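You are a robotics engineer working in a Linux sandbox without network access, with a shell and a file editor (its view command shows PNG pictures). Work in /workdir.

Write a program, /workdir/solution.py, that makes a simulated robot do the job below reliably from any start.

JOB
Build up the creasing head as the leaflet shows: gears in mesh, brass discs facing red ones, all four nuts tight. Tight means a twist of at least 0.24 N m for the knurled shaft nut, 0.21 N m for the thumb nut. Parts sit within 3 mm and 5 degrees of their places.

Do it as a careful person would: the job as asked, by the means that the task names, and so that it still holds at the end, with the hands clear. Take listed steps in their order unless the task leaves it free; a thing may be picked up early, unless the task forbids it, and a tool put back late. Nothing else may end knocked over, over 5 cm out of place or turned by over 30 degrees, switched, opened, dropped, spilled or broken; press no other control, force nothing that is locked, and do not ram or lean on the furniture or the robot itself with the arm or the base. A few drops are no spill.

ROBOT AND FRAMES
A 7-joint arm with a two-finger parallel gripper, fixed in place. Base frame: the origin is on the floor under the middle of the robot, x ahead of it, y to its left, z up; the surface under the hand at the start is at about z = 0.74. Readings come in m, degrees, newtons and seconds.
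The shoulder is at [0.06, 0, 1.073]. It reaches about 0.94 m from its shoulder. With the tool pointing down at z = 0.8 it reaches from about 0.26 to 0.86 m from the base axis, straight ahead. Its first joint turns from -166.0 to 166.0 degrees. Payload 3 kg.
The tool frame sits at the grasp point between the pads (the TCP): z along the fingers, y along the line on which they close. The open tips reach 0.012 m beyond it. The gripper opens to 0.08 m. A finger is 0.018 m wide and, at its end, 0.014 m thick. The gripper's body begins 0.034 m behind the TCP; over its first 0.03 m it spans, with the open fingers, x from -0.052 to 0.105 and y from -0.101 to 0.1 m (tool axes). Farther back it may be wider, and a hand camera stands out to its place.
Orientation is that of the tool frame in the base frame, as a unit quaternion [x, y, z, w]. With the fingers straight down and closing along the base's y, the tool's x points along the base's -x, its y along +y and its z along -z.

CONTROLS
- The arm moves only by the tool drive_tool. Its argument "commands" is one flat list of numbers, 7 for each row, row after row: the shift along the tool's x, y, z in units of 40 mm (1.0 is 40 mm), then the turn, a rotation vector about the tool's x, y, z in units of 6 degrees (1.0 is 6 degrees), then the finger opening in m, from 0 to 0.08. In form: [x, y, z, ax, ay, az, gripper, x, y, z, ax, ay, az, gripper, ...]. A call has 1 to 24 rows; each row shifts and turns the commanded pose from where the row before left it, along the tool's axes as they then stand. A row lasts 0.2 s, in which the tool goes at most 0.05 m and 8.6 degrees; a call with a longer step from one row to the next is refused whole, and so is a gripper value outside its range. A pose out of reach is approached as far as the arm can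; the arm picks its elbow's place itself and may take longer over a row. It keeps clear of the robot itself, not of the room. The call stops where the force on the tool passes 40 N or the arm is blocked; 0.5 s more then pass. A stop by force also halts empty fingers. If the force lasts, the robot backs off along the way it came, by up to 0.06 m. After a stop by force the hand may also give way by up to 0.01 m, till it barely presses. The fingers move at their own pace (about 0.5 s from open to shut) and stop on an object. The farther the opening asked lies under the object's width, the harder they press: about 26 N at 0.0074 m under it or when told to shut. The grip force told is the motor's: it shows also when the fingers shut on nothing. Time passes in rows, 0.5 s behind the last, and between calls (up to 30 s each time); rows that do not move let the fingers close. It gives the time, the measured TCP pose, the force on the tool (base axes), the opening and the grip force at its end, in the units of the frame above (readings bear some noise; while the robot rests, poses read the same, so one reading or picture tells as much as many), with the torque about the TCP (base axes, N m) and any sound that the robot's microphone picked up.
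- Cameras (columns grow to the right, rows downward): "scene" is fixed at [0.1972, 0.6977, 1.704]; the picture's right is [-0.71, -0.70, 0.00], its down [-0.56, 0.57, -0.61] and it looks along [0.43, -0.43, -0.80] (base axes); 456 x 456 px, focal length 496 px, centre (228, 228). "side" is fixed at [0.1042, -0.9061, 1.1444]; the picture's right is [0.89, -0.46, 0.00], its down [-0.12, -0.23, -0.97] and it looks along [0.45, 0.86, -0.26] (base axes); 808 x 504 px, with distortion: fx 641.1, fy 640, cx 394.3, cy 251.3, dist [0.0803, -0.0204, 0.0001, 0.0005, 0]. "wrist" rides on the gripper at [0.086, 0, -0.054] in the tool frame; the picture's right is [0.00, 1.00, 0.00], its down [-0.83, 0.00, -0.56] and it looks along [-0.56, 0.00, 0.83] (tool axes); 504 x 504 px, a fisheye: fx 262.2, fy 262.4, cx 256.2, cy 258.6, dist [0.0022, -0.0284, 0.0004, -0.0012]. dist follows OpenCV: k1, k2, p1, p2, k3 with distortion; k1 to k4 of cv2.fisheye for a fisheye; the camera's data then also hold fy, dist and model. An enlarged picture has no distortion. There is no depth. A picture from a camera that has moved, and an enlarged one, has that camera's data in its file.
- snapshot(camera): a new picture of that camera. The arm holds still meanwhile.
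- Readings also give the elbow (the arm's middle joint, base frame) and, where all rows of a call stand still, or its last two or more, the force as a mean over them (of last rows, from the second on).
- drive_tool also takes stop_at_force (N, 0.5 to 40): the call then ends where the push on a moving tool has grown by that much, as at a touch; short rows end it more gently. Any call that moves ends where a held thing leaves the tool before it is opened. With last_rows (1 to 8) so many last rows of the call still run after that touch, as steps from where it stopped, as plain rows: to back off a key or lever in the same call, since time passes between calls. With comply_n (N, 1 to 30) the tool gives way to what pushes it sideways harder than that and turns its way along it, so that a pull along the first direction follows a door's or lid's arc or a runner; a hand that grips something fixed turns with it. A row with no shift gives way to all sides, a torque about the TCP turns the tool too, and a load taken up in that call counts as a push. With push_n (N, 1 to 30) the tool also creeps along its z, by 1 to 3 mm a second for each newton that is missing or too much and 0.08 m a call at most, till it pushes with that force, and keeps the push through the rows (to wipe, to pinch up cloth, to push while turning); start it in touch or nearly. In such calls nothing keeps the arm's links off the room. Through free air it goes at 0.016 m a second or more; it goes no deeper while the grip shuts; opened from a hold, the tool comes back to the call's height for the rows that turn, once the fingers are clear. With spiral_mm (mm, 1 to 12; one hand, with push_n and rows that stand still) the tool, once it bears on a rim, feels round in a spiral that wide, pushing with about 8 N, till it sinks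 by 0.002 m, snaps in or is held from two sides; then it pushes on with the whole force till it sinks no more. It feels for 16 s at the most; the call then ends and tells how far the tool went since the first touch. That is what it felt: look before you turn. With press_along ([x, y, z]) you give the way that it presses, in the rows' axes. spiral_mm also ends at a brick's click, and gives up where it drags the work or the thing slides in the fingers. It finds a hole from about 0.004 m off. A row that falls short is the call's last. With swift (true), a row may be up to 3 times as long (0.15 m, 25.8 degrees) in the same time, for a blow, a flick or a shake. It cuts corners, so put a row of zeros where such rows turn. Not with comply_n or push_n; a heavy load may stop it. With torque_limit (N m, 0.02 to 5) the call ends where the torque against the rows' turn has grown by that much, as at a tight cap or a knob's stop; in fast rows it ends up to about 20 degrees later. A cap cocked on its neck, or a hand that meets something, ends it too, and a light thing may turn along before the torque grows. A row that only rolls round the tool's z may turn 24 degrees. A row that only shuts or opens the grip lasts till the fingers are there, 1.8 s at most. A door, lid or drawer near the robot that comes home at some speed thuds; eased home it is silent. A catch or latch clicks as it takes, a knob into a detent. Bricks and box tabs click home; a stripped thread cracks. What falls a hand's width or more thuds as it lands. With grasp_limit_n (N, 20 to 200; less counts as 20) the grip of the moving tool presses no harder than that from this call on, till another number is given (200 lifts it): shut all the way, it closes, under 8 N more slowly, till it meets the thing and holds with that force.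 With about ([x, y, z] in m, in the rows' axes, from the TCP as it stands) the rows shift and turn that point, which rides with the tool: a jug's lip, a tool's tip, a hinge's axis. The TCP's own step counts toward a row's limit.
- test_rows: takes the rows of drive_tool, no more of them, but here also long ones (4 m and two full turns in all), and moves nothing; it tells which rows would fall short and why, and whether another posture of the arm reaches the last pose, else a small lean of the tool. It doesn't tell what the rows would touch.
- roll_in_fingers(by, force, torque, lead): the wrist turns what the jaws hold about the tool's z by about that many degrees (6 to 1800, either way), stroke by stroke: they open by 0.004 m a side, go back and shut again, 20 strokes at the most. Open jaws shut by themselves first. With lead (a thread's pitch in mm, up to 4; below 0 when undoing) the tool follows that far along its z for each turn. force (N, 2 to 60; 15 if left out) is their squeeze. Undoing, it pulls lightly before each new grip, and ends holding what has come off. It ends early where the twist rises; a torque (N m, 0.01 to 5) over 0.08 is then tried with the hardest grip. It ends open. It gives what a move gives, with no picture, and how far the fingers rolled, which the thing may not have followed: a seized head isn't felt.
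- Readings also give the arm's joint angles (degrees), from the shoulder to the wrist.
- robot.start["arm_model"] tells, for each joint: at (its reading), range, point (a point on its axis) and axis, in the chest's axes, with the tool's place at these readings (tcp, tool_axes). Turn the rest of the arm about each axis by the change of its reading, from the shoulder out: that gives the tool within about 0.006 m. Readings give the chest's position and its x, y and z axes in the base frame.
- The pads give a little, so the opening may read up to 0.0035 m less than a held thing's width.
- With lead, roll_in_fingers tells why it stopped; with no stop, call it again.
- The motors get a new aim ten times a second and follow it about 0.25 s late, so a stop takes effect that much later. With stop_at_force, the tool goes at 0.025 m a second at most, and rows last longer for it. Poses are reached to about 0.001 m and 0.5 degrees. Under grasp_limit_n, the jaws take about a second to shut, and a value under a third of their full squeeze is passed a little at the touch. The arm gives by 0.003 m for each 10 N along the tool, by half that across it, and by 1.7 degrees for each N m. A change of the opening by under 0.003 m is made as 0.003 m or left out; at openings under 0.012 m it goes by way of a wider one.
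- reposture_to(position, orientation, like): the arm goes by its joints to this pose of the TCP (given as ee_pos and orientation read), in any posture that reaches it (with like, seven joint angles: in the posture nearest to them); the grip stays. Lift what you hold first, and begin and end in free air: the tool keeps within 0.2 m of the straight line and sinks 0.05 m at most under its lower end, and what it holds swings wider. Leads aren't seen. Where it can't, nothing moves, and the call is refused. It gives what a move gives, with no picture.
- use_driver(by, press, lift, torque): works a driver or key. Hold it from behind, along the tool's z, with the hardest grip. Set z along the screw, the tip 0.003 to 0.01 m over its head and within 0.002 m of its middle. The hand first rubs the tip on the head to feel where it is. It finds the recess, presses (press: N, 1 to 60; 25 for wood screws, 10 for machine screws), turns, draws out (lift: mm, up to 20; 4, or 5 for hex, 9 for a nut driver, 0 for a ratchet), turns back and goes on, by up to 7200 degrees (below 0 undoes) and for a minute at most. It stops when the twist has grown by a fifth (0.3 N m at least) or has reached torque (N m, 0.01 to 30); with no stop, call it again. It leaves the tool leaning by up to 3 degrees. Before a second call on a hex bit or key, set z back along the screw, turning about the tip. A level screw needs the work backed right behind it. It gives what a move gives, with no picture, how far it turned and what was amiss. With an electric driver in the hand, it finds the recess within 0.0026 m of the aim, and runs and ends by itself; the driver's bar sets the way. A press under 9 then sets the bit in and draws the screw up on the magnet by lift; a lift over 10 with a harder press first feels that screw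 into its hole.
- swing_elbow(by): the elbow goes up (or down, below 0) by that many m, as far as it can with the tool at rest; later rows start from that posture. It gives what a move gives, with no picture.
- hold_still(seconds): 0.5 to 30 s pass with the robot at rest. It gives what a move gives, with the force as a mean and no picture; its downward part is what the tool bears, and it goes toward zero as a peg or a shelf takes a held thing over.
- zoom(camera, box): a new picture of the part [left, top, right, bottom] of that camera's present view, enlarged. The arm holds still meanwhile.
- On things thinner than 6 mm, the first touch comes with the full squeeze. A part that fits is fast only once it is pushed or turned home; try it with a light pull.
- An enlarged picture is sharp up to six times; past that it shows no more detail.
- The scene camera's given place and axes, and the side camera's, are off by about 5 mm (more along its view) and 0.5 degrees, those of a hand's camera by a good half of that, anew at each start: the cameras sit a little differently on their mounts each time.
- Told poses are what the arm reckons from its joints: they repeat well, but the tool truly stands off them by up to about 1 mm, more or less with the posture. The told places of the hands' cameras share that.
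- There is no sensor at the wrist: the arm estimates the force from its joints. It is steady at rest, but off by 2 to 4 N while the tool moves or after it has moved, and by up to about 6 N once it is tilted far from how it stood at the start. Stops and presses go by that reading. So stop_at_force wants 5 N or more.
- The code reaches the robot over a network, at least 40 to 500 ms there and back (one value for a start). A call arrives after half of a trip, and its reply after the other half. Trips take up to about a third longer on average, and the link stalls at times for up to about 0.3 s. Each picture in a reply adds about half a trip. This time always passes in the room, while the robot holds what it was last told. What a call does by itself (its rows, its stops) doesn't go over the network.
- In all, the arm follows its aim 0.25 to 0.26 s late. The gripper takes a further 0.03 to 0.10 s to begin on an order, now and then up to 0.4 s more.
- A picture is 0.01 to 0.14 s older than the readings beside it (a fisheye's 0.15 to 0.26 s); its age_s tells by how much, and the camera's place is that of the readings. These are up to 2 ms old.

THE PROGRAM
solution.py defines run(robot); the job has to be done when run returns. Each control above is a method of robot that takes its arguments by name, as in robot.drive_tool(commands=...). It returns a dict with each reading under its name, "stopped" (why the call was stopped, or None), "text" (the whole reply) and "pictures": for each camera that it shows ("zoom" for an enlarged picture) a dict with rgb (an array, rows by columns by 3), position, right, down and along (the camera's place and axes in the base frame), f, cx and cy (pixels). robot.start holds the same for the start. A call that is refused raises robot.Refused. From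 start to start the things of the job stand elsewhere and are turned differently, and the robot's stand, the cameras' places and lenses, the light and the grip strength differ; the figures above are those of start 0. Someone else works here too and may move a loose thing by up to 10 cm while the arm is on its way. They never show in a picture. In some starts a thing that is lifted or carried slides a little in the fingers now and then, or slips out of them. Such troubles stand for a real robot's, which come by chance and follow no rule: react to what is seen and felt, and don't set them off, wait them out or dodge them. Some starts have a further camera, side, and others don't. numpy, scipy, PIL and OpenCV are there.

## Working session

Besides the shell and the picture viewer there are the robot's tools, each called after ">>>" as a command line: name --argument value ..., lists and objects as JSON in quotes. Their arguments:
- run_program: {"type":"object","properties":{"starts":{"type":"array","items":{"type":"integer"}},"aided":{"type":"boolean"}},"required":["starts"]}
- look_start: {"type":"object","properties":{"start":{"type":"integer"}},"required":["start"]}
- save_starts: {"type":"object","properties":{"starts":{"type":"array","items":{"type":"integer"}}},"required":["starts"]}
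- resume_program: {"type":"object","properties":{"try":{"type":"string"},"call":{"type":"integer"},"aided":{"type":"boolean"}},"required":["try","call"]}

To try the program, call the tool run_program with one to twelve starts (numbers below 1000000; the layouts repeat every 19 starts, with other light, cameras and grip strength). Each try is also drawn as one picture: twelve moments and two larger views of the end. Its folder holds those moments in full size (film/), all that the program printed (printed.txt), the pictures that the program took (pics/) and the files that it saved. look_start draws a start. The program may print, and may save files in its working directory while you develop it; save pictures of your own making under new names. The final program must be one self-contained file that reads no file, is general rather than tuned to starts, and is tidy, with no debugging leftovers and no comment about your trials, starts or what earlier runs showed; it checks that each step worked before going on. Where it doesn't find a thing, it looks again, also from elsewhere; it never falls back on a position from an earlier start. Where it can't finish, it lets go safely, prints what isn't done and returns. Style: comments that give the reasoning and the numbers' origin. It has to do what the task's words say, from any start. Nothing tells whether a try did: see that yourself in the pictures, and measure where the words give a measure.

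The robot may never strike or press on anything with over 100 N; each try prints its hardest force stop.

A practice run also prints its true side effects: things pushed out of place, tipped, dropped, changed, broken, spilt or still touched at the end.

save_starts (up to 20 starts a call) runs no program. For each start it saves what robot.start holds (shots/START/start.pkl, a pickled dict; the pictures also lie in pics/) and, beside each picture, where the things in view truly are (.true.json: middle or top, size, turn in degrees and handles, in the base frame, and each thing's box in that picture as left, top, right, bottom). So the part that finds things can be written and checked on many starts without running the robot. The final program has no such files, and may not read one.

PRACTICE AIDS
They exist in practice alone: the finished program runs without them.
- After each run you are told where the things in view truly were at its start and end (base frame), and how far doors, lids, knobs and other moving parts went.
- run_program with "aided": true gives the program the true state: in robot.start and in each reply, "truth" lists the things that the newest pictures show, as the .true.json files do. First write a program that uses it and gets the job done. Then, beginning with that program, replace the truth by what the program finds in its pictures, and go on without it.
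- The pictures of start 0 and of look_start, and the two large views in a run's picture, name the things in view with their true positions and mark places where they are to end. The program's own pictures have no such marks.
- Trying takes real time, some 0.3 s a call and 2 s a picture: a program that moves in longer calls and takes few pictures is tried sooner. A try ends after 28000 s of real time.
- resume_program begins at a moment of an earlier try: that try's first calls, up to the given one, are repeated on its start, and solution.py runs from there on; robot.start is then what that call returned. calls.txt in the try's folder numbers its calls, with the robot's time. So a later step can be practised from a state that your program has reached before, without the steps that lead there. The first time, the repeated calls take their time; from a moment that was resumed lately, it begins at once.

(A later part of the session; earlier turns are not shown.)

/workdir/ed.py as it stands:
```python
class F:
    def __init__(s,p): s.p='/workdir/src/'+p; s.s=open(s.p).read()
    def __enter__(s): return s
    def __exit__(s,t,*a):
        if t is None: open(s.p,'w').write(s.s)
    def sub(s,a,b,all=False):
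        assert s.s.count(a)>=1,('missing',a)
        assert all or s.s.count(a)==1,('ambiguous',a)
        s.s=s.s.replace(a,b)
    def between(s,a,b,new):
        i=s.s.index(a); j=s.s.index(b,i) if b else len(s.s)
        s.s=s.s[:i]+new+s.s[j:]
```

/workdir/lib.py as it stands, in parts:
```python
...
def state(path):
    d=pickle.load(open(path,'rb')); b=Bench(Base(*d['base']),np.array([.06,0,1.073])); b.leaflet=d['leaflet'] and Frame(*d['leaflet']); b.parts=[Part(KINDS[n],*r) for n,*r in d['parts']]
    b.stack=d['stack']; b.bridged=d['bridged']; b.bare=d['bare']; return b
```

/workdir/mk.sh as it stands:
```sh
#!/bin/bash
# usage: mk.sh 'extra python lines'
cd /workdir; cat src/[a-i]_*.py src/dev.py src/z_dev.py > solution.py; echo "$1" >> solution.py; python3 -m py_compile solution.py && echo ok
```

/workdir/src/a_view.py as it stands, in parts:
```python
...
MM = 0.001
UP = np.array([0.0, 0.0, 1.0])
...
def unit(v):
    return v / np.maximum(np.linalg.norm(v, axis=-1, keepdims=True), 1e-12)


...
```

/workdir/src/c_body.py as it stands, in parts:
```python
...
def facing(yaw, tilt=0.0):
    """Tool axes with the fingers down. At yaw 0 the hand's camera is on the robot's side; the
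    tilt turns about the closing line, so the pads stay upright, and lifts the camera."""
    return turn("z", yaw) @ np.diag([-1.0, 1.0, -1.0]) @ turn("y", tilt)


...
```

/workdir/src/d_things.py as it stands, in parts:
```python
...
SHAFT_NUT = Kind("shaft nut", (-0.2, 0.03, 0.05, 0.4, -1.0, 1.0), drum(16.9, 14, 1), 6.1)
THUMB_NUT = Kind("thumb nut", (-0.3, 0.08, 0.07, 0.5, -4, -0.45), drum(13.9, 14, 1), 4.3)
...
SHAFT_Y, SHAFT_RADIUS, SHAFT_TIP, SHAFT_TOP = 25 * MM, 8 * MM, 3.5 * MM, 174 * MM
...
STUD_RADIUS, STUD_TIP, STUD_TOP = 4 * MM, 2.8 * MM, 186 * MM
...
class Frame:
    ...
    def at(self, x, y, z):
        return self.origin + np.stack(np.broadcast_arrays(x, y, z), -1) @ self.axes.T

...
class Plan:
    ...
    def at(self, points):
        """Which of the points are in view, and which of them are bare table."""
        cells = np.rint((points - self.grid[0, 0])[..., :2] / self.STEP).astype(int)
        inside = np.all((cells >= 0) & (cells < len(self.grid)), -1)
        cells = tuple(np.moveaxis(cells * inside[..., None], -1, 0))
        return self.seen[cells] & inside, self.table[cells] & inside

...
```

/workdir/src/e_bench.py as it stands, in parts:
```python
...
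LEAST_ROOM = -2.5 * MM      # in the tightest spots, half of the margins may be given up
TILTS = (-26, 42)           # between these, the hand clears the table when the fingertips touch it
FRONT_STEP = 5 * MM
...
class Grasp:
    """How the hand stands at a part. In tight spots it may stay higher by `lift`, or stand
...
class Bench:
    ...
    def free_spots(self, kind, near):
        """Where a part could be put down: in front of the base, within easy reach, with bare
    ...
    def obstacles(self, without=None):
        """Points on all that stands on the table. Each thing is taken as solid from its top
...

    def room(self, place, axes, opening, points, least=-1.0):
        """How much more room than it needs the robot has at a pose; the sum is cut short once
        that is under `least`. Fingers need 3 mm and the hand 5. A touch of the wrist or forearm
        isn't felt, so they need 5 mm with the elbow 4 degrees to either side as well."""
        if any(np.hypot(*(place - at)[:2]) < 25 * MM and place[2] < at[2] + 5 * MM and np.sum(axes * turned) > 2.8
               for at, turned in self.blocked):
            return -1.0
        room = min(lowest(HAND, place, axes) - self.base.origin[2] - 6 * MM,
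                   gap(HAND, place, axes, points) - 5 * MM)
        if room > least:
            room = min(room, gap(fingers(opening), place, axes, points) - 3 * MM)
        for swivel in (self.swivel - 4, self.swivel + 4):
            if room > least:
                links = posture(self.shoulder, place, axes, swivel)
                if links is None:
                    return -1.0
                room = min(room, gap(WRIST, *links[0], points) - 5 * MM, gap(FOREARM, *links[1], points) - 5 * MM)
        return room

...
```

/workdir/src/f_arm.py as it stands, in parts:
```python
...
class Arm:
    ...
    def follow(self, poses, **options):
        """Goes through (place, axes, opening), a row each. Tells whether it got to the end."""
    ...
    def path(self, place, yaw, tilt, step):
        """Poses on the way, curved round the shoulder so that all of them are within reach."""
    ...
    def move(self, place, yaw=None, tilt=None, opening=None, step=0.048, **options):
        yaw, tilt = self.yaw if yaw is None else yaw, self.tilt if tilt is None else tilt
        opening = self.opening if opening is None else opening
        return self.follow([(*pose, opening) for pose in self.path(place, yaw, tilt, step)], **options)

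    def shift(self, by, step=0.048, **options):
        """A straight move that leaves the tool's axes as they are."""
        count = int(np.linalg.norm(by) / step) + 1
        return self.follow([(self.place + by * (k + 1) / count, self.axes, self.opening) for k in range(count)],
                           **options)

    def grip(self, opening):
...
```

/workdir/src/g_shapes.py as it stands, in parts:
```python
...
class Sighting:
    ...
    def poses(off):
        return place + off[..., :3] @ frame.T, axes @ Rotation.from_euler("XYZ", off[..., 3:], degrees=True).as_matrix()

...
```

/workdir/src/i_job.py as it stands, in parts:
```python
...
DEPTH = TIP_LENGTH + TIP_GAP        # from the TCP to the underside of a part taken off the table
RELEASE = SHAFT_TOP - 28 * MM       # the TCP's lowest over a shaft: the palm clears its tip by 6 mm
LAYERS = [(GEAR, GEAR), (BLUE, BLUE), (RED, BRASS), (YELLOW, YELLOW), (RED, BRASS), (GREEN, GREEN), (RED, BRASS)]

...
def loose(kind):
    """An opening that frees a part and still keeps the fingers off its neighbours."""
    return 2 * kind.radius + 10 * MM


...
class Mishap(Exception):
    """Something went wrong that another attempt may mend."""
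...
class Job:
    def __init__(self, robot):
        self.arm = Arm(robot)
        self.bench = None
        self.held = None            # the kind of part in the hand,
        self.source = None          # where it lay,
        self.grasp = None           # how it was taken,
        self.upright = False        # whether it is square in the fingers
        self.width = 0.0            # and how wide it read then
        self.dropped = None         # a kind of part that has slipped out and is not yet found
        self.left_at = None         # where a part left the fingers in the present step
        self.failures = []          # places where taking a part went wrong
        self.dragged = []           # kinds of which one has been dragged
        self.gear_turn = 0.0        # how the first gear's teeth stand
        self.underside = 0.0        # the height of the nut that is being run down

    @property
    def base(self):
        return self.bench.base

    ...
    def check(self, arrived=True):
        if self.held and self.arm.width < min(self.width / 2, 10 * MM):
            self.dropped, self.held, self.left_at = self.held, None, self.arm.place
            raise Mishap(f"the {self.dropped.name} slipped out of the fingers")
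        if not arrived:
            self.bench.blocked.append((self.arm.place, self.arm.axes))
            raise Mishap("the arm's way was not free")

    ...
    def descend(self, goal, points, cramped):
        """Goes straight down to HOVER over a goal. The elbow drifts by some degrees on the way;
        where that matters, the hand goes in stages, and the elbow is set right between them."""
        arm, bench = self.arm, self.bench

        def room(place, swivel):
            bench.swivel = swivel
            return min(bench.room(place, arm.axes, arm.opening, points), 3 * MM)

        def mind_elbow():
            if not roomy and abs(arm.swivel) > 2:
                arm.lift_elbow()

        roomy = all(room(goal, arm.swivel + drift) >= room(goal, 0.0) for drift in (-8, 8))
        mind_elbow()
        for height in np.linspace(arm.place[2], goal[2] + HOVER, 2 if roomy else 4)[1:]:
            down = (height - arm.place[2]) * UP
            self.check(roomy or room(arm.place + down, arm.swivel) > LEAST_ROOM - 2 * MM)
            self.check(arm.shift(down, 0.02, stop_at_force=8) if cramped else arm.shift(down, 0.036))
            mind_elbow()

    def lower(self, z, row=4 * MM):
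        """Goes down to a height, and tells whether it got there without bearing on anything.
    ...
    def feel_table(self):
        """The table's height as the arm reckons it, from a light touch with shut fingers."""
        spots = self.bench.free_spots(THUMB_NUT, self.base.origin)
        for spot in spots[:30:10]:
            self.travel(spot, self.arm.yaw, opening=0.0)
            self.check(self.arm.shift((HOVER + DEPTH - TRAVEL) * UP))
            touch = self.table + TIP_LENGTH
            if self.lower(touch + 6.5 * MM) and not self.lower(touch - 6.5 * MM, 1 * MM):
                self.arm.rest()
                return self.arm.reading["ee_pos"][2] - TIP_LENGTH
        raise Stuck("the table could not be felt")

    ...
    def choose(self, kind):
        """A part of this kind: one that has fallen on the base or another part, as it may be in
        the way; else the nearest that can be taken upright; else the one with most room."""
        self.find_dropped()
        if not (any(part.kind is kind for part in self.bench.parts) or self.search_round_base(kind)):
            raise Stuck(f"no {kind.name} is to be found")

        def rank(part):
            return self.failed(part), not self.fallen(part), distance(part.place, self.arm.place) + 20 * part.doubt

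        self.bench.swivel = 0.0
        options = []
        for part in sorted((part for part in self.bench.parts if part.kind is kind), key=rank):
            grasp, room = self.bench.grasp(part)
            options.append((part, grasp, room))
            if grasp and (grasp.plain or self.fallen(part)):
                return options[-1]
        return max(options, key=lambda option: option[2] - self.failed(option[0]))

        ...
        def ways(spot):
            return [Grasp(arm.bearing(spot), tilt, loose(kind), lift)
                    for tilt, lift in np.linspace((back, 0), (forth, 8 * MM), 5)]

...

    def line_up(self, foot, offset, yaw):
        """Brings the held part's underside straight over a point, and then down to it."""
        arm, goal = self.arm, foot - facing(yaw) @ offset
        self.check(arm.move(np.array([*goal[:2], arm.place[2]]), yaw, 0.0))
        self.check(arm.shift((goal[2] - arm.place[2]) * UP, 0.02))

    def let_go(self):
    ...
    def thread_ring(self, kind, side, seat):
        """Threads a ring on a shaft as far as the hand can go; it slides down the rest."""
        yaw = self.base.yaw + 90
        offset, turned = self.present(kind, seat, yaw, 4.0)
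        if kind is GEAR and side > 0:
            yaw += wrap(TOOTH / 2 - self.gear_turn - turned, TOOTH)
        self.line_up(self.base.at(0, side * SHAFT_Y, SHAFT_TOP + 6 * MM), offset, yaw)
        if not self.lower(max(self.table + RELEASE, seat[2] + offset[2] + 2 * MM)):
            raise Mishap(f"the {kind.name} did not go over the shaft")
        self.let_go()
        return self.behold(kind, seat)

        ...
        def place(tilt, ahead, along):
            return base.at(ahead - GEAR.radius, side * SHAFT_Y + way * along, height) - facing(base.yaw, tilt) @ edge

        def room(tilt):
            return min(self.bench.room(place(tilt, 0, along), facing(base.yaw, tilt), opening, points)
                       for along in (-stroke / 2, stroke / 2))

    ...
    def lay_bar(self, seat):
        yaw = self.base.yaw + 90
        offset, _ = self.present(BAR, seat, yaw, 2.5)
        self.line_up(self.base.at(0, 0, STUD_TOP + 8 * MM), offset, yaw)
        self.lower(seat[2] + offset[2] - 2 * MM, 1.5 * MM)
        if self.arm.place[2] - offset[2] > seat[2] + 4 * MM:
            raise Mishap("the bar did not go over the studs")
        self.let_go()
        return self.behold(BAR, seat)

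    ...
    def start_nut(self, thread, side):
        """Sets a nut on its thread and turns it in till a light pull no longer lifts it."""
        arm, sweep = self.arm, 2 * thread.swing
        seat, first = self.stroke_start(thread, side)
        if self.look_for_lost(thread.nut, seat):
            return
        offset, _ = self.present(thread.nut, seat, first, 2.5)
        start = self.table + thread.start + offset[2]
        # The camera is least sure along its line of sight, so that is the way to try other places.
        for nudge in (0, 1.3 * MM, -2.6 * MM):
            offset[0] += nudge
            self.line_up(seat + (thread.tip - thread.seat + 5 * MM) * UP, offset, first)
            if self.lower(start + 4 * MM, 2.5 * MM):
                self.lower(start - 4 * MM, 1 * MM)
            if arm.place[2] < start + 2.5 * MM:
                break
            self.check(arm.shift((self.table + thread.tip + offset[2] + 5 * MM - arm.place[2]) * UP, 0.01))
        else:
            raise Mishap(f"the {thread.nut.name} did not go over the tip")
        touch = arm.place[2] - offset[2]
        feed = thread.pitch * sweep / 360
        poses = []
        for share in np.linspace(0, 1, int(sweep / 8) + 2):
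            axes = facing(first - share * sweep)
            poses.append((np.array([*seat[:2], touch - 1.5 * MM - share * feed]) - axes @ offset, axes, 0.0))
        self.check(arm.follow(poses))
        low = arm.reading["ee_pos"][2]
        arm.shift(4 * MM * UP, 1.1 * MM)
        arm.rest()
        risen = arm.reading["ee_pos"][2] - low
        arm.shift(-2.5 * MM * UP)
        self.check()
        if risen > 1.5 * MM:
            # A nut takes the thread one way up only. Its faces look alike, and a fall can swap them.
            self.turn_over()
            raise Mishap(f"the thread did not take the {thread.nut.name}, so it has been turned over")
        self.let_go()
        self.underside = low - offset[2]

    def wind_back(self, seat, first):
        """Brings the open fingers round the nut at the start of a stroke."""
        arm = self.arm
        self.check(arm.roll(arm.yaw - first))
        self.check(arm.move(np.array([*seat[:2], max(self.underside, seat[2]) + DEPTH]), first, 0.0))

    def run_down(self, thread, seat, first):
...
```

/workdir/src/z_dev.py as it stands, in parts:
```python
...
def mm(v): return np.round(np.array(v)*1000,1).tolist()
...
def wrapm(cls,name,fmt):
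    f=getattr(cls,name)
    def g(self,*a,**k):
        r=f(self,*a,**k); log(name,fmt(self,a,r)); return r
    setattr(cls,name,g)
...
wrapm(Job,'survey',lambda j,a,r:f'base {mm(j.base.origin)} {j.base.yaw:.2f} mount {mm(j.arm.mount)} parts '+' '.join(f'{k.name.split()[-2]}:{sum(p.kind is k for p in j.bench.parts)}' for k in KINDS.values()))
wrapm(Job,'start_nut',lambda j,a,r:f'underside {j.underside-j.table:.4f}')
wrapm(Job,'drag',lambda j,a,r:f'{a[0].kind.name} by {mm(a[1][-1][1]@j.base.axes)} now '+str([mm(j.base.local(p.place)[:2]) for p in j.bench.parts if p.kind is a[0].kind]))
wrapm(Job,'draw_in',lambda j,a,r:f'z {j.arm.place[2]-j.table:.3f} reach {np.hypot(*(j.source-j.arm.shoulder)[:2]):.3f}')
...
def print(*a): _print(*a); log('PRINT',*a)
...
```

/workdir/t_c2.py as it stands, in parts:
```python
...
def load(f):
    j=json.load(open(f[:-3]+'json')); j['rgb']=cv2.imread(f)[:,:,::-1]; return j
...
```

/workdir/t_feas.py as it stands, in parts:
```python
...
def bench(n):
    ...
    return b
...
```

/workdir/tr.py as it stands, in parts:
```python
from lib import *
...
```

```bash
cd /workdir; for f in runs/0[34]*/trace.txt; do grep "passed its limit" $f | sed -E "s/\[[-0-9., ]*\] \[[-0-9., ]*\] \[[-0-9., ]*\] ([0-9.]+) ([0-9.]+) \[[-0-9., ]*\]/ w=\1 g=\2/; s/the force on the tool passed its limit//; s/\(the readings.*//" | cut -c1-170 | sed "s#^#$(dirname $f | cut -c6-) #"; done | head -40; ls -d runs/0[34]*/trace.txt | wc -l; for r in runs/046_start1[56]*; do python3 tr.py $(basename $r) 17 26 | grep -m1 -A1 "13.0\]" | cut -c1-120; done
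```

```text
030_start116 236 [506] drive_tool {'commands': 5} 498.3 [0.735, -0.5358, 0.8211]  w=0.0439 g=0.1 stopped in row 5:  at 40 N 
030_start116 242 [517] drive_tool {'commands': 5} 508.7 [0.7393, -0.5281, 0.8528]  w=0.0439 g=0.2 stopped in row 5:  at 40 N 
030_start116 254 [538] drive_tool {'commands': 5} 528.9 [0.7387, -0.5314, 0.8438]  w=0.0439 g=0.0 stopped in row 5:  at 40 N 
030_start116 260 [549] drive_tool {'commands': 5} 538.4 [0.7377, -0.5323, 0.8427]  w=0.0439 g=0.1 stopped in row 5:  at 40 N 
030_start116 266 [562] drive_tool {'commands': 5} 549.0 [0.7397, -0.5283, 0.8548]  w=0.0439 g=0.0 stopped in row 5:  at 40 N 
030_start116 284 [599] drive_tool {'commands': 5} 581.5 [0.7379, -0.53, 0.8292]  w=0.0439 g=0.2 stopped in row 5:  at 40 N 
038_start115 179 [479] drive_tool {'commands': 1} 326.1 [0.4897, 0.3503, 0.7519]  w=0.0376 g=0.1 stopped in row 1:  at 40 N 
044_start135 263 [928] drive_tool {'commands': 1} 577.4 [0.5157, -0.523, 0.7532]  w=0.0358 g=0.1 stopped in row 1:  at 40 N 
044_start141 694 [1643] drive_tool {'commands': 1} 1066.1 [0.5151, -0.1163, 0.7523]  w=0.0343 g=0.1 stopped in row 1:  at 40 N 
046_start159 20 [69] drive_tool {'commands': 13, 'stop_at_force': 7} 37.7 [0.5153, 0.0561, 0.7524]  w=0.0 g=0.1 stopped in row 13:  at 40 N 
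67
20 d 13 [0.0, 0.0, 13.0] 0 | [470.7, 200.3, 752.5] -171.1 [1.3, -0.1, 0.7] 0.07 0.0 in row 11: the force on the tool
21 d 6 [-0.0, 0.0, 5.9] 0 | [470.7, 200.3, 752.5] -171.1 [0.3, -0.6, -0.1] 0.0 0.0 in row 4: the force on the tool 
20 d 13 [0.0, 0.0, 13.0] 0 | [564.0, 105.4, 752.4] -176.1 [-0.4, 0.1, 0.5] 0.11 0.0 in row 11: the force on the tool
21 d 7 [0.0, 0.0, 6.0] 0 | [564.3, 105.2, 752.4] -176.1 [-0.4, -0.2, 0.4] 0.19 0.0 in row 2: the force on the tool 
22 d 13 [0.0, 0.0, 13.0] 0 | [549.4, -69.8, 751.5] 174.8 [2.4, -0.6, 2.0] 0.04 0.0 in row 13: the force on the tool
23 d 5 [0.0, 0.0, 4.1] 0 | [549.3, -69.8, 751.5] 174.8 [1.3, -0.3, 2.3] 0.01 0.0 in row 5: the force on the tool 
20 d 13 [0.0, 0.0, 13.0] 0 | [515.3, 56.1, 752.4] 180.0 [-1.6, 0.9, -1.6] -0.06 0.0 in row 13: the force on the tool
21 d 4 [0.0, 0.0, 3.8] 0 | [515.4, 56.1, 752.5] 180.0 [0.0, 0.1, -1.8] -0.06 0.0 in row 3: the force on the tool 
20 d 13 [0.0, 0.0, 13.0] 0 | [514.7, 289.9, 752.4] -171.1 [-1.5, -1.1, 1.9] 0.04 0.0 in row 13: the force on the tool
21 d 6 [0.0, 0.0, 5.2] 0 | [514.7, 289.9, 752.4] -171.1 [-1.0, -1.4, 1.7] 0.03 0.0 in row 4: the force on the tool 
20 d 13 [0.0, 0.0, 13.0] 0 | [565.9, 180.4, 752.5] -176.3 [-0.6, -2.3, 0.8] 0.07 0.0 in row 11: the force on the tool
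21 d 7 [-0.0, -0.0, 6.3] 0 | [565.9, 180.4, 752.5] -176.3 [-1.1, -2.6, 1.6] 0.06 0.0 in row 4: the force on the tool 
20 d 13 [0.0, 0.0, 13.0] 0 | [564.5, -199.4, 752.0] 166.2 [-1.0, -0.2, 1.3] -0.05 0.0 in row 10: the force on the tool
21 d 6 [0.0, 0.0, 5.3] 0 | [564.5, -199.4, 752.0] 166.2 [-0.7, 0.0, 0.7] -0.03 0.0 in row 5: the force on the tool 
20 d 13 [0.0, 0.0, 13.0] 0 | [517.3, 16.1, 753.8] 170.2 [-0.3, 0.7, 1.9] 0.04 0.0 in row 10: the force on the tool
21 d 6 [-0.0, -0.0, 5.1] 0 | [517.3, 16.0, 753.7] 170.2 [-1.5, 1.0, 3.6] 0.04 0.0 in row 4: the force on the tool 
20 d 13 [0.0, 0.0, 13.0] 0 | [514.8, 184.6, 752.4] -171.1 [1.1, 0.4, 3.1] 0.07 0.0 in row 12: the force on the tool
21 d 5 [-0.0, 0.0, 4.2] 0 | [514.8, 184.6, 752.4] -171.1 [1.0, 0.3, 3.4] 0.09 0.0 in row 5: the force on the tool 
20 d 13 [0.0, 0.0, 13.0] 0 | [467.8, 155.5, 752.2] -170.8 [0.7, 0.4, 0.8] 0.14 0.0 in row 12: the force on the tool
21 d 7 [0.0, -0.0, 6.2] 0 | [467.8, 155.5, 752.2] -170.8 [0.4, 0.5, 0.8] 0.14 0.0 in row 4: the force on the tool 
20 d 13 [0.0, 0.0, 13.0] 0 | [515.1, 156.1, 752.3] -170.9 [-0.5, 0.5, -0.7] 0.06 0.0 in row 11: the force on the tool
21 d 6 [0.0, 0.0, 5.4] 0 | [515.0, 156.1, 752.3] -170.9 [-1.0, 0.4, -0.4] 0.07 0.0 in row 3: the force on the tool 
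```

```bash
cd /workdir; rm -rf src_bak3; cp -r src src_bak3; cat > e1.py <<'E'
from ed import F
with F('f_arm.py') as f:
    f.sub('''        """A straight move that leaves the tool's axes as they are."""
        count = int(np.linalg.norm(by) / step) + 1
        return self.follow([(self.place + by * (k + 1) / count, self.axes, self.opening) for k in range(count)],
                           **options)
''','''        """A straight move that leaves the tool's axes as they are. After a touch, the robot keeps
        its aim on that line, even if the tool has been pushed aside."""
        start, axes, count = self.place, self.axes, int(np.linalg.norm(by) / step) + 1
        arrived = self.follow([(start + by * (k + 1) / count, axes, self.opening) for k in range(count)], **options)
        if "on the row's line" in str(self.reading["stopped"]):
            self.place, self.axes = start + (self.place - start) @ unit(by) * unit(by), axes
        return arrived
''')
with F('e_bench.py') as f:
    f.sub('''                if links is None:
                    return -1.0
''','''                if links is None:
                    return NO_WAY
''')
    f.sub('''               for at, turned in self.blocked):
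            return -1.0
''','''               for at, turned in self.blocked):
            return NO_WAY
''')
    f.sub('points, least=-1.0):','points, least=NO_WAY):')
    f.sub('''TILTS = (-26, 42) ''','''NO_WAY = -1.0               # the room at a pose that the arm is not known to reach
TILTS = (-26, 42) ''')
with F('i_job.py') as f:
    f.sub('''LAYERS = [''','''NUDGES = MM * np.array([(0, 0, 0), (-2, 0, 0), (2, 0, 0), (0, -2, 0), (0, 2, 0)])  # a tip's chamfer catches 2 mm
LAYERS = [''')
    f.sub('''        self.underside = 0.0        # the height of the nut that is being run down
''','''        self.underside = 0.0        # the height of the nut that is being run down
        self.astray = np.zeros(3)   # from where the camera puts the uprights to where the hand has felt one
''')
    f.sub('''            self.check(roomy or room(arm.place + down, arm.swivel) > LEAST_ROOM - 2 * MM)
''','''            # With forearm and tool in line the model finds no posture, but the arm passes there.
            self.check(roomy or not NO_WAY < room(arm.place + down, arm.swivel) < LEAST_ROOM - 2 * MM)
''')
    f.sub('''not self.lower(touch - 6.5 * MM, 1 * MM)''','''not self.lower(touch - 10 * MM, 1 * MM)''')
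    f.sub('''            bench.swivel = 0.0
            return all(bench.room(way.place(spot), way.axes, way.opening, points) > 1 * MM for way in ways(spot))
''','''            for bench.swivel, way in product((-4.0, 4.0), ways(spot)):
                if bench.room(way.place(spot), way.axes, way.opening, points) < 1 * MM:
                    return False
            return True
''')
    f.sub('''    def line_up(self, foot, offset, yaw):
        """Brings the held part's underside straight over a point, and then down to it."""
        arm, goal = self.arm, foot - facing(yaw) @ offset
        self.check(arm.move(np.array([*goal[:2], arm.place[2]]), yaw, 0.0))
        self.check(arm.shift((goal[2] - arm.place[2]) * UP, 0.02))
''','''    def slip_over(self, tip, offset, yaw, low, slack=0.0, row=4 * MM):
        """Takes the held part's underside from just over an upright's tip down to the height `low`,
        or to within `slack` of it. Camera and arm can be 2.5 mm at odds, which is more than the
        parts' play; so the hand gives way as it is pushed aside, and else tries round about."""
        arm, low = self.arm, low + offset[2]
        for nudge in NUDGES:
            above = tip + 6 * MM * UP + self.astray + nudge - facing(yaw) @ offset
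            self.check(arm.move(np.array([*above[:2], arm.place[2]]), yaw, 0.0))
            self.check(arm.shift(above - arm.place, 0.02))
            for _ in range(4):
                if self.lower(low, row) or arm.place[2] < low + slack:
                    return
                pushed = (arm.reading["ee_pos"] - arm.place) * [1, 1, 0]
                if np.linalg.norm(pushed) < 0.5 * MM:
                    break
                arm.shift(pushed)
            self.check(arm.shift((above[2] - arm.place[2]) * UP, 0.01))
        raise Mishap(f"the {self.held.name} did not go down over the tip")
''')
    f.sub('''        self.line_up(self.base.at(0, side * SHAFT_Y, SHAFT_TOP + 6 * MM), offset, yaw)
        if not self.lower(max(self.table + RELEASE, seat[2] + offset[2] + 2 * MM)):
            raise Mishap(f"the {kind.name} did not go over the shaft")
''','''        low = max(self.table + RELEASE - offset[2], seat[2] + 2 * MM)
        self.slip_over(self.base.at(0, side * SHAFT_Y, SHAFT_TOP), offset, yaw, low)
''')
    f.sub('''        self.line_up(self.base.at(0, 0, STUD_TOP + 8 * MM), offset, yaw)
        self.lower(seat[2] + offset[2] - 2 * MM, 1.5 * MM)
        if self.arm.place[2] - offset[2] > seat[2] + 4 * MM:
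            raise Mishap("the bar did not go over the studs")
''','''        # A tilt that passes for none still puts the bar's ends 2 mm lower than its middle.
        self.slip_over(self.base.at(0, 0, STUD_TOP + 2 * MM), offset, yaw, seat[2] - 2 * MM, 6 * MM, 1.5 * MM)
''')
    f.sub('''        start = self.table + thread.start + offset[2]
        # The camera is least sure along its line of sight, so that is the way to try other places.
        for nudge in (0, 1.3 * MM, -2.6 * MM):
            offset[0] += nudge
            self.line_up(seat + (thread.tip - thread.seat + 5 * MM) * UP, offset, first)
            if self.lower(start + 4 * MM, 2.5 * MM):
                self.lower(start - 4 * MM, 1 * MM)
            if arm.place[2] < start + 2.5 * MM:
                break
            self.check(arm.shift((self.table + thread.tip + offset[2] + 5 * MM - arm.place[2]) * UP, 0.01))
        else:
            raise Mishap(f"the {thread.nut.name} did not go over the tip")
        touch = arm.place[2] - offset[2]
''','''        tip = self.base.at(0, side * thread.y, thread.tip)
        self.slip_over(tip, offset, first, self.table + thread.start - 4 * MM, 6.5 * MM, 1 * MM)
        touch = arm.reading["ee_pos"] + arm.axes @ offset
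''')
    f.sub('''            poses.append((np.array([*seat[:2], touch - 1.5 * MM - share * feed]) - axes @ offset, axes, 0.0))
''','''            poses.append((touch - (1.5 * MM + share * feed) * UP - axes @ offset, axes, 0.0))
''')
    f.sub('''        self.underside = low - offset[2]
''','''        self.underside, self.astray = low - offset[2], (touch - seat) * [1, 1, 0]
''')
    f.sub('''max(self.underside, seat[2]) + DEPTH]), first, 0.0))
''','''max(self.underside, seat[2]) + DEPTH]) + self.astray, first, 0.0))
''')
with F('z_dev.py') as f:
    f.sub('''f'underside {j.underside-j.table:.4f}')
wrapm(Job,'drag\'''','''f'astray {mm(j.astray[:2])} underside {j.underside-j.table:.4f}')
wrapm(Job,'drag\'''')
E
python3 e1.py; grep -n "line_up\|\-1\.0" src/[a-i]_*.py; awk 'length>120' src/[a-i]_*.py; cat > t_x.py <<'E'
from lib import *
import time
for d in sorted(glob.glob('runs/046_start*')):
  for st in (18,23):
    if not os.path.exists(f'{d}/state{st}.pkl'): continue
    b=state(f'{d}/state{st}.pkl'); P=b.obstacles(); kind=SHAFT_NUT if st==18 else THUMB_NUT
    back=TILTS[0]-2; forth=back+np.degrees(np.arctan2(kind.radius,kind.height/2))+11
    def suits(spot,sw):
        br=np.degrees(np.arctan2(*(spot-b.shoulder)[1::-1]))
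        for b.swivel,(tilt,lift) in product(sw,np.linspace((back,0),(forth,8*MM),5)):
            w=Grasp(br,tilt,loose(kind),lift)
            if b.room(w.place(spot),w.axes,w.opening,P)<1*MM: return False
        return True
    S=b.free_spots(kind,b.base.origin)[::4][::5]
    a=[suits(s,(0,)) for s in S]; c=[suits(s,(-4,4)) for s in S]
    print(d[-3:],st,len(S),sum(a),sum(c),np.argmax(c),end=' | ')
E
python3 t_x.py
```

```text
src/c_body.py:7:    return turn("z", yaw) @ np.diag([-1.0, 1.0, -1.0]) @ turn("y", tilt)
src/d_things.py:26:SHAFT_NUT = Kind("shaft nut", (-0.2, 0.03, 0.05, 0.4, -1.0, 1.0), drum(16.9, 14, 1), 6.1)
src/e_bench.py:5:NO_WAY = -1.0               # the room at a pose that the arm is not known to reach
src/h_base.py:15:    grid = floor_grid(np.arange(-0.3, 1.1, 0.002), np.arange(-1.0, 1.0, 0.002), table + PLATE_TOP)
146 18 23 4 4 7 | 146 23 23 3 3 11 | 155 18 21 2 2 10 | 155 23 23 4 4 14 | 157 18 26 2 2 8 | 157 23 27 7 7 6 | 158 18 29 6 6 3 | 158 23 28 4 3 2 | 159 18 22 2 2 7 | 159 23 24 1 0 0 | 160 18 18 6 6 5 | 160 23 21 4 4 3 | 161 18 27 5 5 1 | 161 23 30 4 4 9 | 162 18 25 7 7 7 | 162 23 27 2 1 9 | 163 18 21 4 3 5 | 164 18 22 4 4 11 | 164 23 23 7 7 8 | 165 18 24 4 4 1 | 165 23 24 7 7 1 | 166 18 22 3 3 14 | 166 23 24 3 3 15 | grep: warning: stray \ before -
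```

```bash
cd /workdir; cat > e1.py <<'E'
from ed import F
with F('i_job.py') as f:
    f.sub('''            for bench.swivel, way in product((-4.0, 4.0), ways(spot)):
                if bench.room(way.place(spot), way.axes, way.opening, points) < 1 * MM:
                    return False
            return True
''','''            bench.swivel = 0.0
            return all(bench.room(way.place(spot), way.axes, way.opening, points) > 1 * MM for way in ways(spot))
''')
E
python3 e1.py; python3 -c "
import pickle
for s in (2,16,18,20,21): print(s,pickle.load(open(f'runs/046_start163/state{s}.pkl','rb'))['call'] if s<20 else '',pickle.load(open(f'runs/046_start160/state{s}.pkl','rb'))['call'])"; ./mk.sh 'RESUME="/workdir/runs/046_start163/state16.pkl"'
```

```text
2 22 22
16 321 319
18 626 483
20  646
21  663
ok
```

>>> resume_program --try "046_start163" --call 321 --aided false

```text
start 163: the program ran to its end; ended at 1768 s after 712 calls; force stops 0; side effects: none; picture: runs/047_start163/film.png
truly, at the start (base frame, m): drive gear middle [0.539, 0.107, 0.746], turned 174.0 degrees; short blue spacer middle [0.766, -0.5, 0.746], turned -10.0 degrees; brass creasing disc middle [0.777, 0.399, 0.747], turned 28.0 degrees; long yellow spacer middle [0.652, -0.205, 0.754], turned 126.0 degrees; brass creasing disc middle [0.755, 0.268, 0.747], turned -87.0 degrees; medium green spacer middle [0.577, -0.354, 0.75], turned 87.0 degrees; brass creasing disc middle [0.621, 0.381, 0.747], turned -152.0 degrees; drive gear middle [0.423, -0.019, 0.746], turned -121.0 degrees; short blue spacer middle [0.69, -0.456, 0.746], turned -31.0 degrees; red grooved disc middle [0.783, -0.015, 0.747], turned -127.0 degrees; long yellow spacer middle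 [0.584, -0.001, 0.754], turned 151.0 degrees; red grooved disc middle [0.767, -0.121, 0.747], turned -18.0 degrees; medium green spacer middle [0.785, 0.122, 0.75], turned 145.0 degrees; red grooved disc middle [0.421, -0.392, 0.747], turned 165.0 degrees; bridge bar middle [0.517, -0.156, 0.746], turned 94.0 degrees; knurled shaft nut middle [0.444, -0.223, 0.747], turned 147.0 degrees
truly, at the end (base frame, m): drive gear middle [0.66, -0.025, 0.766], turned 174.0 degrees; short blue spacer middle [0.66, -0.025, 0.778], turned -16.0 degrees; brass creasing disc middle [0.66, -0.025, 0.867], turned 15.0 degrees; long yellow spacer middle [0.66, -0.025, 0.812], turned 152.0 degrees; brass creasing disc middle [0.66, -0.025, 0.791], turned -97.0 degrees; medium green spacer middle [0.66, -0.025, 0.85], turned 78.0 degrees; brass creasing disc middle [0.66, -0.025, 0.833], turned -160.0 degrees; drive gear middle [0.66, -0.075, 0.766], turned -96.0 degrees; short blue spacer middle [0.66, -0.075, 0.778], turned -39.0 degrees; red grooved disc middle [0.66, -0.075, 0.833], turned -121.0 degrees; long yellow spacer middle [0.66, -0.075, 0.812], turned -147.0 degrees; red grooved disc middle [0.66, -0.075, 0.867], turned -23.0 degrees; medium green spacer middle [0.66, -0.075, 0.85], turned -168.0 degrees; red grooved disc middle [0.66, -0.075, 0.791], turned 167.0 degrees; bridge bar middle [0.66, -0.05, 0.905], turned 90.0 degrees; knurled shaft nut middle [0.66, -0.075, 0.881], turned 151.0 degrees
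Trying again: the shaft nut slipped out of the fingers.
Trying again: the shaft nut slipped out of the fingers.
Trying again: the shaft nut slipped out of the fingers.
Trying again: there is no room to turn the shaft nut over.
Trying again: the thread did not take the shaft nut, so it has been turned over.
done 25 sim 1767s real 1580s
```

```bash
cd /workdir; ls; ls src; wc -l src/*.py; ls runs | tail -5; cat mk.sh
```

```text
__pycache__
cal.pkl
devlib.py
e1.py
ed.py
endpics.py
endpics2.py
feas.txt
final_045.py
fits.py
hook_flip.txt
lib.py
lib0.py
mk.sh
mont.py
nuts.py
old
parts.pkl
pics
runs
shots
slips.py
solution.py
src
src_bak1
src_bak2
src_bak3
start0
summ.py
surv
t_base.py
t_blk.py
t_body.py
t_c2.py
t_c3.py
t_cal.py
t_col.py
t_det.py
t_drag.py
t_fal.py
t_feas.py
t_feas2.py
t_fing.py
t_fit.py
t_flip.py
t_ins.py
t_leaf.py
t_leaf2.py
t_leaf3.py
t_plot.py
t_post.py
t_probe.py
t_prof.py
t_rep.py
t_spot.py
t_sw.py
t_x.py
t_y.py
tools.py
tr.py
tw.pkl
tw.py
tw2.py
v
vfal.py
vraw.py
a_view.py
b_edges.py
c_body.py
d_things.py
dev.py
e_bench.py
f_arm.py
g_shapes.py
h_base.py
i_job.py
z_dev.py
   107 src/a_view.py
   113 src/b_edges.py
    86 src/c_body.py
   279 src/d_things.py
    28 src/dev.py
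   285 src/e_bench.py
   165 src/f_arm.py
   137 src/g_shapes.py
    66 src/h_base.py
   781 src/i_job.py
   126 src/z_dev.py
  2173 total
046_start163
046_start164
046_start165
046_start166
047_start163
#!/bin/bash
# usage: mk.sh 'extra python lines'
cd /workdir; cat src/[a-i]_*.py src/dev.py src/z_dev.py > solution.py; echo "$1" >> solution.py; python3 -m py_compile solution.py && echo ok
```

```bash
cd /workdir; ls runs/047_start163 | head -50; cat runs/047_start163/printed.txt | head -30; grep -n -i "room" runs/047_start163/log.txt | head
```

```text
calls.txt
film
film.png
fits
log.txt
pics
printed.txt
solution.py
state16.pkl
state17.pkl
state18.pkl
state19.pkl
state20.pkl
state21.pkl
state22.pkl
state23.pkl
state24.pkl
state25.pkl
trace.pkl
trace.txt
Trying again: the shaft nut slipped out of the fingers.
Trying again: the shaft nut slipped out of the fingers.
Trying again: the shaft nut slipped out of the fingers.
Trying again: there is no room to turn the shaft nut over.
Trying again: the thread did not take the shaft nut, so it has been turned over.
done 25 sim 1767s real 1580s
2:[321 603s] choose shaft nut at [-218.4, -174.4] doubt 1.1 yaw 90 tilt 0 op 50 lift 0 aside 0 swing 0 room 5.0
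6:[327 616s] get_at shaft nut yaw 90 tilt 0 op 50 lift 0 aside 0 swing 0 room 5.0
15:[495 856s] choose shaft nut at [-125.7, 304.0] doubt 2.1 yaw 90 tilt 0 op 50 lift 0 aside 0 swing 0 room 5.0
19:[501 869s] get_at shaft nut yaw 90 tilt 0 op 50 lift 0 aside 0 swing 0 room 5.0
22:[506 876s] choose shaft nut at [-121.0, 307.6] doubt 2.2 yaw 90 tilt 0 op 50 lift 0 aside 0 swing 0 room 5.0
26:[512 888s] get_at shaft nut yaw 90 tilt 0 op 50 lift 0 aside 0 swing 0 room 5.0
29:[517 895s] choose shaft nut at [-24.3, 284.9] doubt 3.4 yaw 90 tilt 0 op 50 lift 0 aside 0 swing 0 room 3.2
33:[523 908s] get_at shaft nut yaw 90 tilt 0 op 50 lift 0 aside 0 swing 0 room 3.2
44:[557 978s] choose shaft nut at [-150.9, 319.9] doubt 2.1 yaw 90 tilt 0 op 50 lift 0 aside 0 swing 0 room 5.0
48:[563 990s] get_at shaft nut yaw 90 tilt 0 op 50 lift 0 aside 0 swing 0 room 5.0
```

```bash
cd /workdir; cut -c1-220 runs/047_start163/log.txt | sed -n 1,75p
```

```text
[321 603s] == 16 start the shaft nut by the red label
[321 603s] choose shaft nut at [-218.4, -174.4] doubt 1.1 yaw 90 tilt 0 op 50 lift 0 aside 0 swing 0 room 5.0
[324 608s]    hover shaft nut share 0.62 [0.2, -3.4, -0.0] [-0.0, -0.0]
[327 616s] draw_in z 0.016 reach 0.445
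[327 616s] take width 0.0331 grip 41.5 z 0.7553 F [-0.2, 0.2, 1.7] swivel -10
[327 616s] get_at shaft nut yaw 90 tilt 0 op 50 lift 0 aside 0 swing 0 room 5.0
[330 621s]    inspect shaft nut share 0.76 [-0.4, 0.4, 1.5] [0.6, -0.0]
[345 651s] let_go z 0.899 yaw 40.0
[345 651s] start_nut astray [-2.9, -0.4] underside 0.1444
[345 651s] == 17 tighten the shaft nut by the red label
[455 816s] run_down z 0.8909 yaw 114 underside 0.1337
[492 853s] tighten 0.56 yaw 41
[495 856s]    behold shaft nut share 0.65 [0.3, 0.4, -0.1] [0.0, 0.0]
[495 856s] == 18 start the shaft nut by the yellow label
[495 856s] choose shaft nut at [-125.7, 304.0] doubt 2.1 yaw 90 tilt 0 op 50 lift 0 aside 0 swing 0 room 5.0
[498 862s]    hover shaft nut share 0.61 [0.8, -2.0, 0.1] [0.0, 0.0]
[501 869s] draw_in z 0.016 reach 0.540
[501 869s] take width 0.0331 grip 40.8 z 0.7555 F [-0.5, 0.1, 0.9] swivel -7
[501 869s] get_at shaft nut yaw 90 tilt 0 op 50 lift 0 aside 0 swing 0 room 5.0
[502 870s] PRINT Trying again: the shaft nut slipped out of the fingers.
[506 876s] search shaft nut 1 True
[506 876s] choose shaft nut at [-121.0, 307.6] doubt 2.2 yaw 90 tilt 0 op 50 lift 0 aside 0 swing 0 room 5.0
[509 881s]    hover shaft nut share 0.68 [0.6, -2.3, 0.1] [-0.0, 0.0]
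[512 888s] draw_in z 0.016 reach 0.543
[512 888s] take width 0.0325 grip 40.9 z 0.7559 F [-0.1, -0.3, 3.2] swivel -6
[512 888s] get_at shaft nut yaw 90 tilt 0 op 50 lift 0 aside 0 swing 0 room 5.0
[513 890s] PRINT Trying again: the shaft nut slipped out of the fingers.
[517 895s] search shaft nut 1 True
[517 895s] choose shaft nut at [-24.3, 284.9] doubt 3.4 yaw 90 tilt 0 op 50 lift 0 aside 0 swing 0 room 3.2
[520 901s]    hover shaft nut share 0.68 [0.8, -5.1, 0.1] [-0.0, 0.0]
[523 908s] draw_in z 0.016 reach 0.621
[523 908s] take width 0.0325 grip 40.5 z 0.7555 F [-0.6, 0.4, 1.1] swivel -7
[523 908s] get_at shaft nut yaw 90 tilt 0 op 50 lift 0 aside 0 swing 0 room 3.2
[526 912s]    inspect shaft nut share 0.72 [-0.4, 0.5, 1.7] [0.1, 0.0]
[540 944s] set_down [-145.0, 320.0] z 0.7574
[545 956s] lift_elbow 3.7 -> 3.7 moved [0.5, 0.4, 2.2]
[547 960s] lift_elbow 8.3 -> -1.0 moved [0.9, 0.5, 0.6]
[548 960s]    hover shaft nut share 0.50 [-4.2, -3.2, 0.1] [-0.0, 0.0]
[548 960s]   FALLEN shaft nut share 0.58 [-140.5, 324.6, 0.0] yaw -139 lean 0 1s
[551 969s] draw_in z 0.018 reach 0.534
[551 969s] take width 0.0331 grip 41.2 z 0.7586 F [0.5, 0.5, 3.1] swivel -2
[553 973s] PRINT Trying again: the shaft nut slipped out of the fingers.
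[557 978s] search shaft nut 1 True
[557 978s] choose shaft nut at [-150.9, 319.9] doubt 2.1 yaw 90 tilt 0 op 50 lift 0 aside 0 swing 0 room 5.0
[560 983s]    hover shaft nut share 0.65 [0.3, -3.6, 0.1] [0.0, -0.0]
[563 990s] draw_in z 0.016 reach 0.525
[563 990s] take width 0.0333 grip 40.5 z 0.7559 F [-1.0, -0.9, 1.0] swivel -0
[563 990s] get_at shaft nut yaw 90 tilt 0 op 50 lift 0 aside 0 swing 0 room 5.0
[566 994s]    inspect shaft nut share 0.73 [-0.7, 0.4, 1.1] [-0.4, 0.0]
[580 1026s] set_down [-175.0, -280.0] z 0.7563
[584 1039s]    hover shaft nut share 0.64 [-2.9, 3.5, 0.2] [-0.0, 0.0]
[586 1044s] lift_elbow 1.2 -> 0.6 moved [-0.7, -0.6, -0.2]
[589 1051s]    hover shaft nut share 0.66 [-0.0, -2.6, 0.1] [-0.0, -0.0]
[592 1058s] draw_in z 0.016 reach 0.541
[592 1058s] take width 0.0328 grip 41.0 z 0.7552 F [-0.3, 1.5, 2.9] swivel -9
[592 1058s] PRINT Trying again: there is no room to turn the shaft nut over.
[595 1063s]    inspect shaft nut share 0.77 [-0.3, 0.5, 1.7] [0.4, -0.0]
[609 1095s] set_down [-235.0, -340.0] z 0.7568
[611 1100s] lift_elbow -4.3 -> -0.1 moved [0.8, 0.5, 2.0]
[614 1110s]    hover shaft nut share 0.54 [-4.5, 3.9, 0.2] [-0.0, 0.0]
[614 1110s]   FALLEN shaft nut share 0.60 [-228.7, -346.1, 0.0] yaw 126 lean 0 1s
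[617 1118s] draw_in z 0.018 reach 0.541
[617 1118s] take width 0.0328 grip 40.8 z 0.7584 F [-0.2, 0.6, 3.3] swivel -2
[621 1126s] let_go z 0.7628 yaw -46.7
[627 1139s] let_go z 0.7655 yaw -46.7
[627 1139s] turn_over at [-231.0, -342.9] yaw -47
[627 1139s] PRINT Trying again: the thread did not take the shaft nut, so it has been turned over.
[630 1142s] choose shaft nut at [-223.9, -346.6] doubt 2.0 yaw 90 tilt 0 op 50 lift 0 aside 0 swing 0 room 5.0
[633 1150s]    hover shaft nut share 0.69 [-0.4, -3.0, 0.1] [-0.0, 0.0]
[636 1157s] draw_in z 0.016 reach 0.547
[636 1157s] take width 0.0333 grip 41.0 z 0.7556 F [-0.6, 1.3, 1.6] swivel 6
[636 1157s] get_at shaft nut yaw 90 tilt 0 op 50 lift 0 aside 0 swing 0 room 5.0
[639 1161s]    inspect shaft nut share 0.73 [-0.2, 0.4, 1.7] [0.4, 0.0]
[649 1184s] let_go z 0.8993 yaw 40.0
[649 1184s] start_nut astray [-2.8, 0.4] underside 0.1448
```

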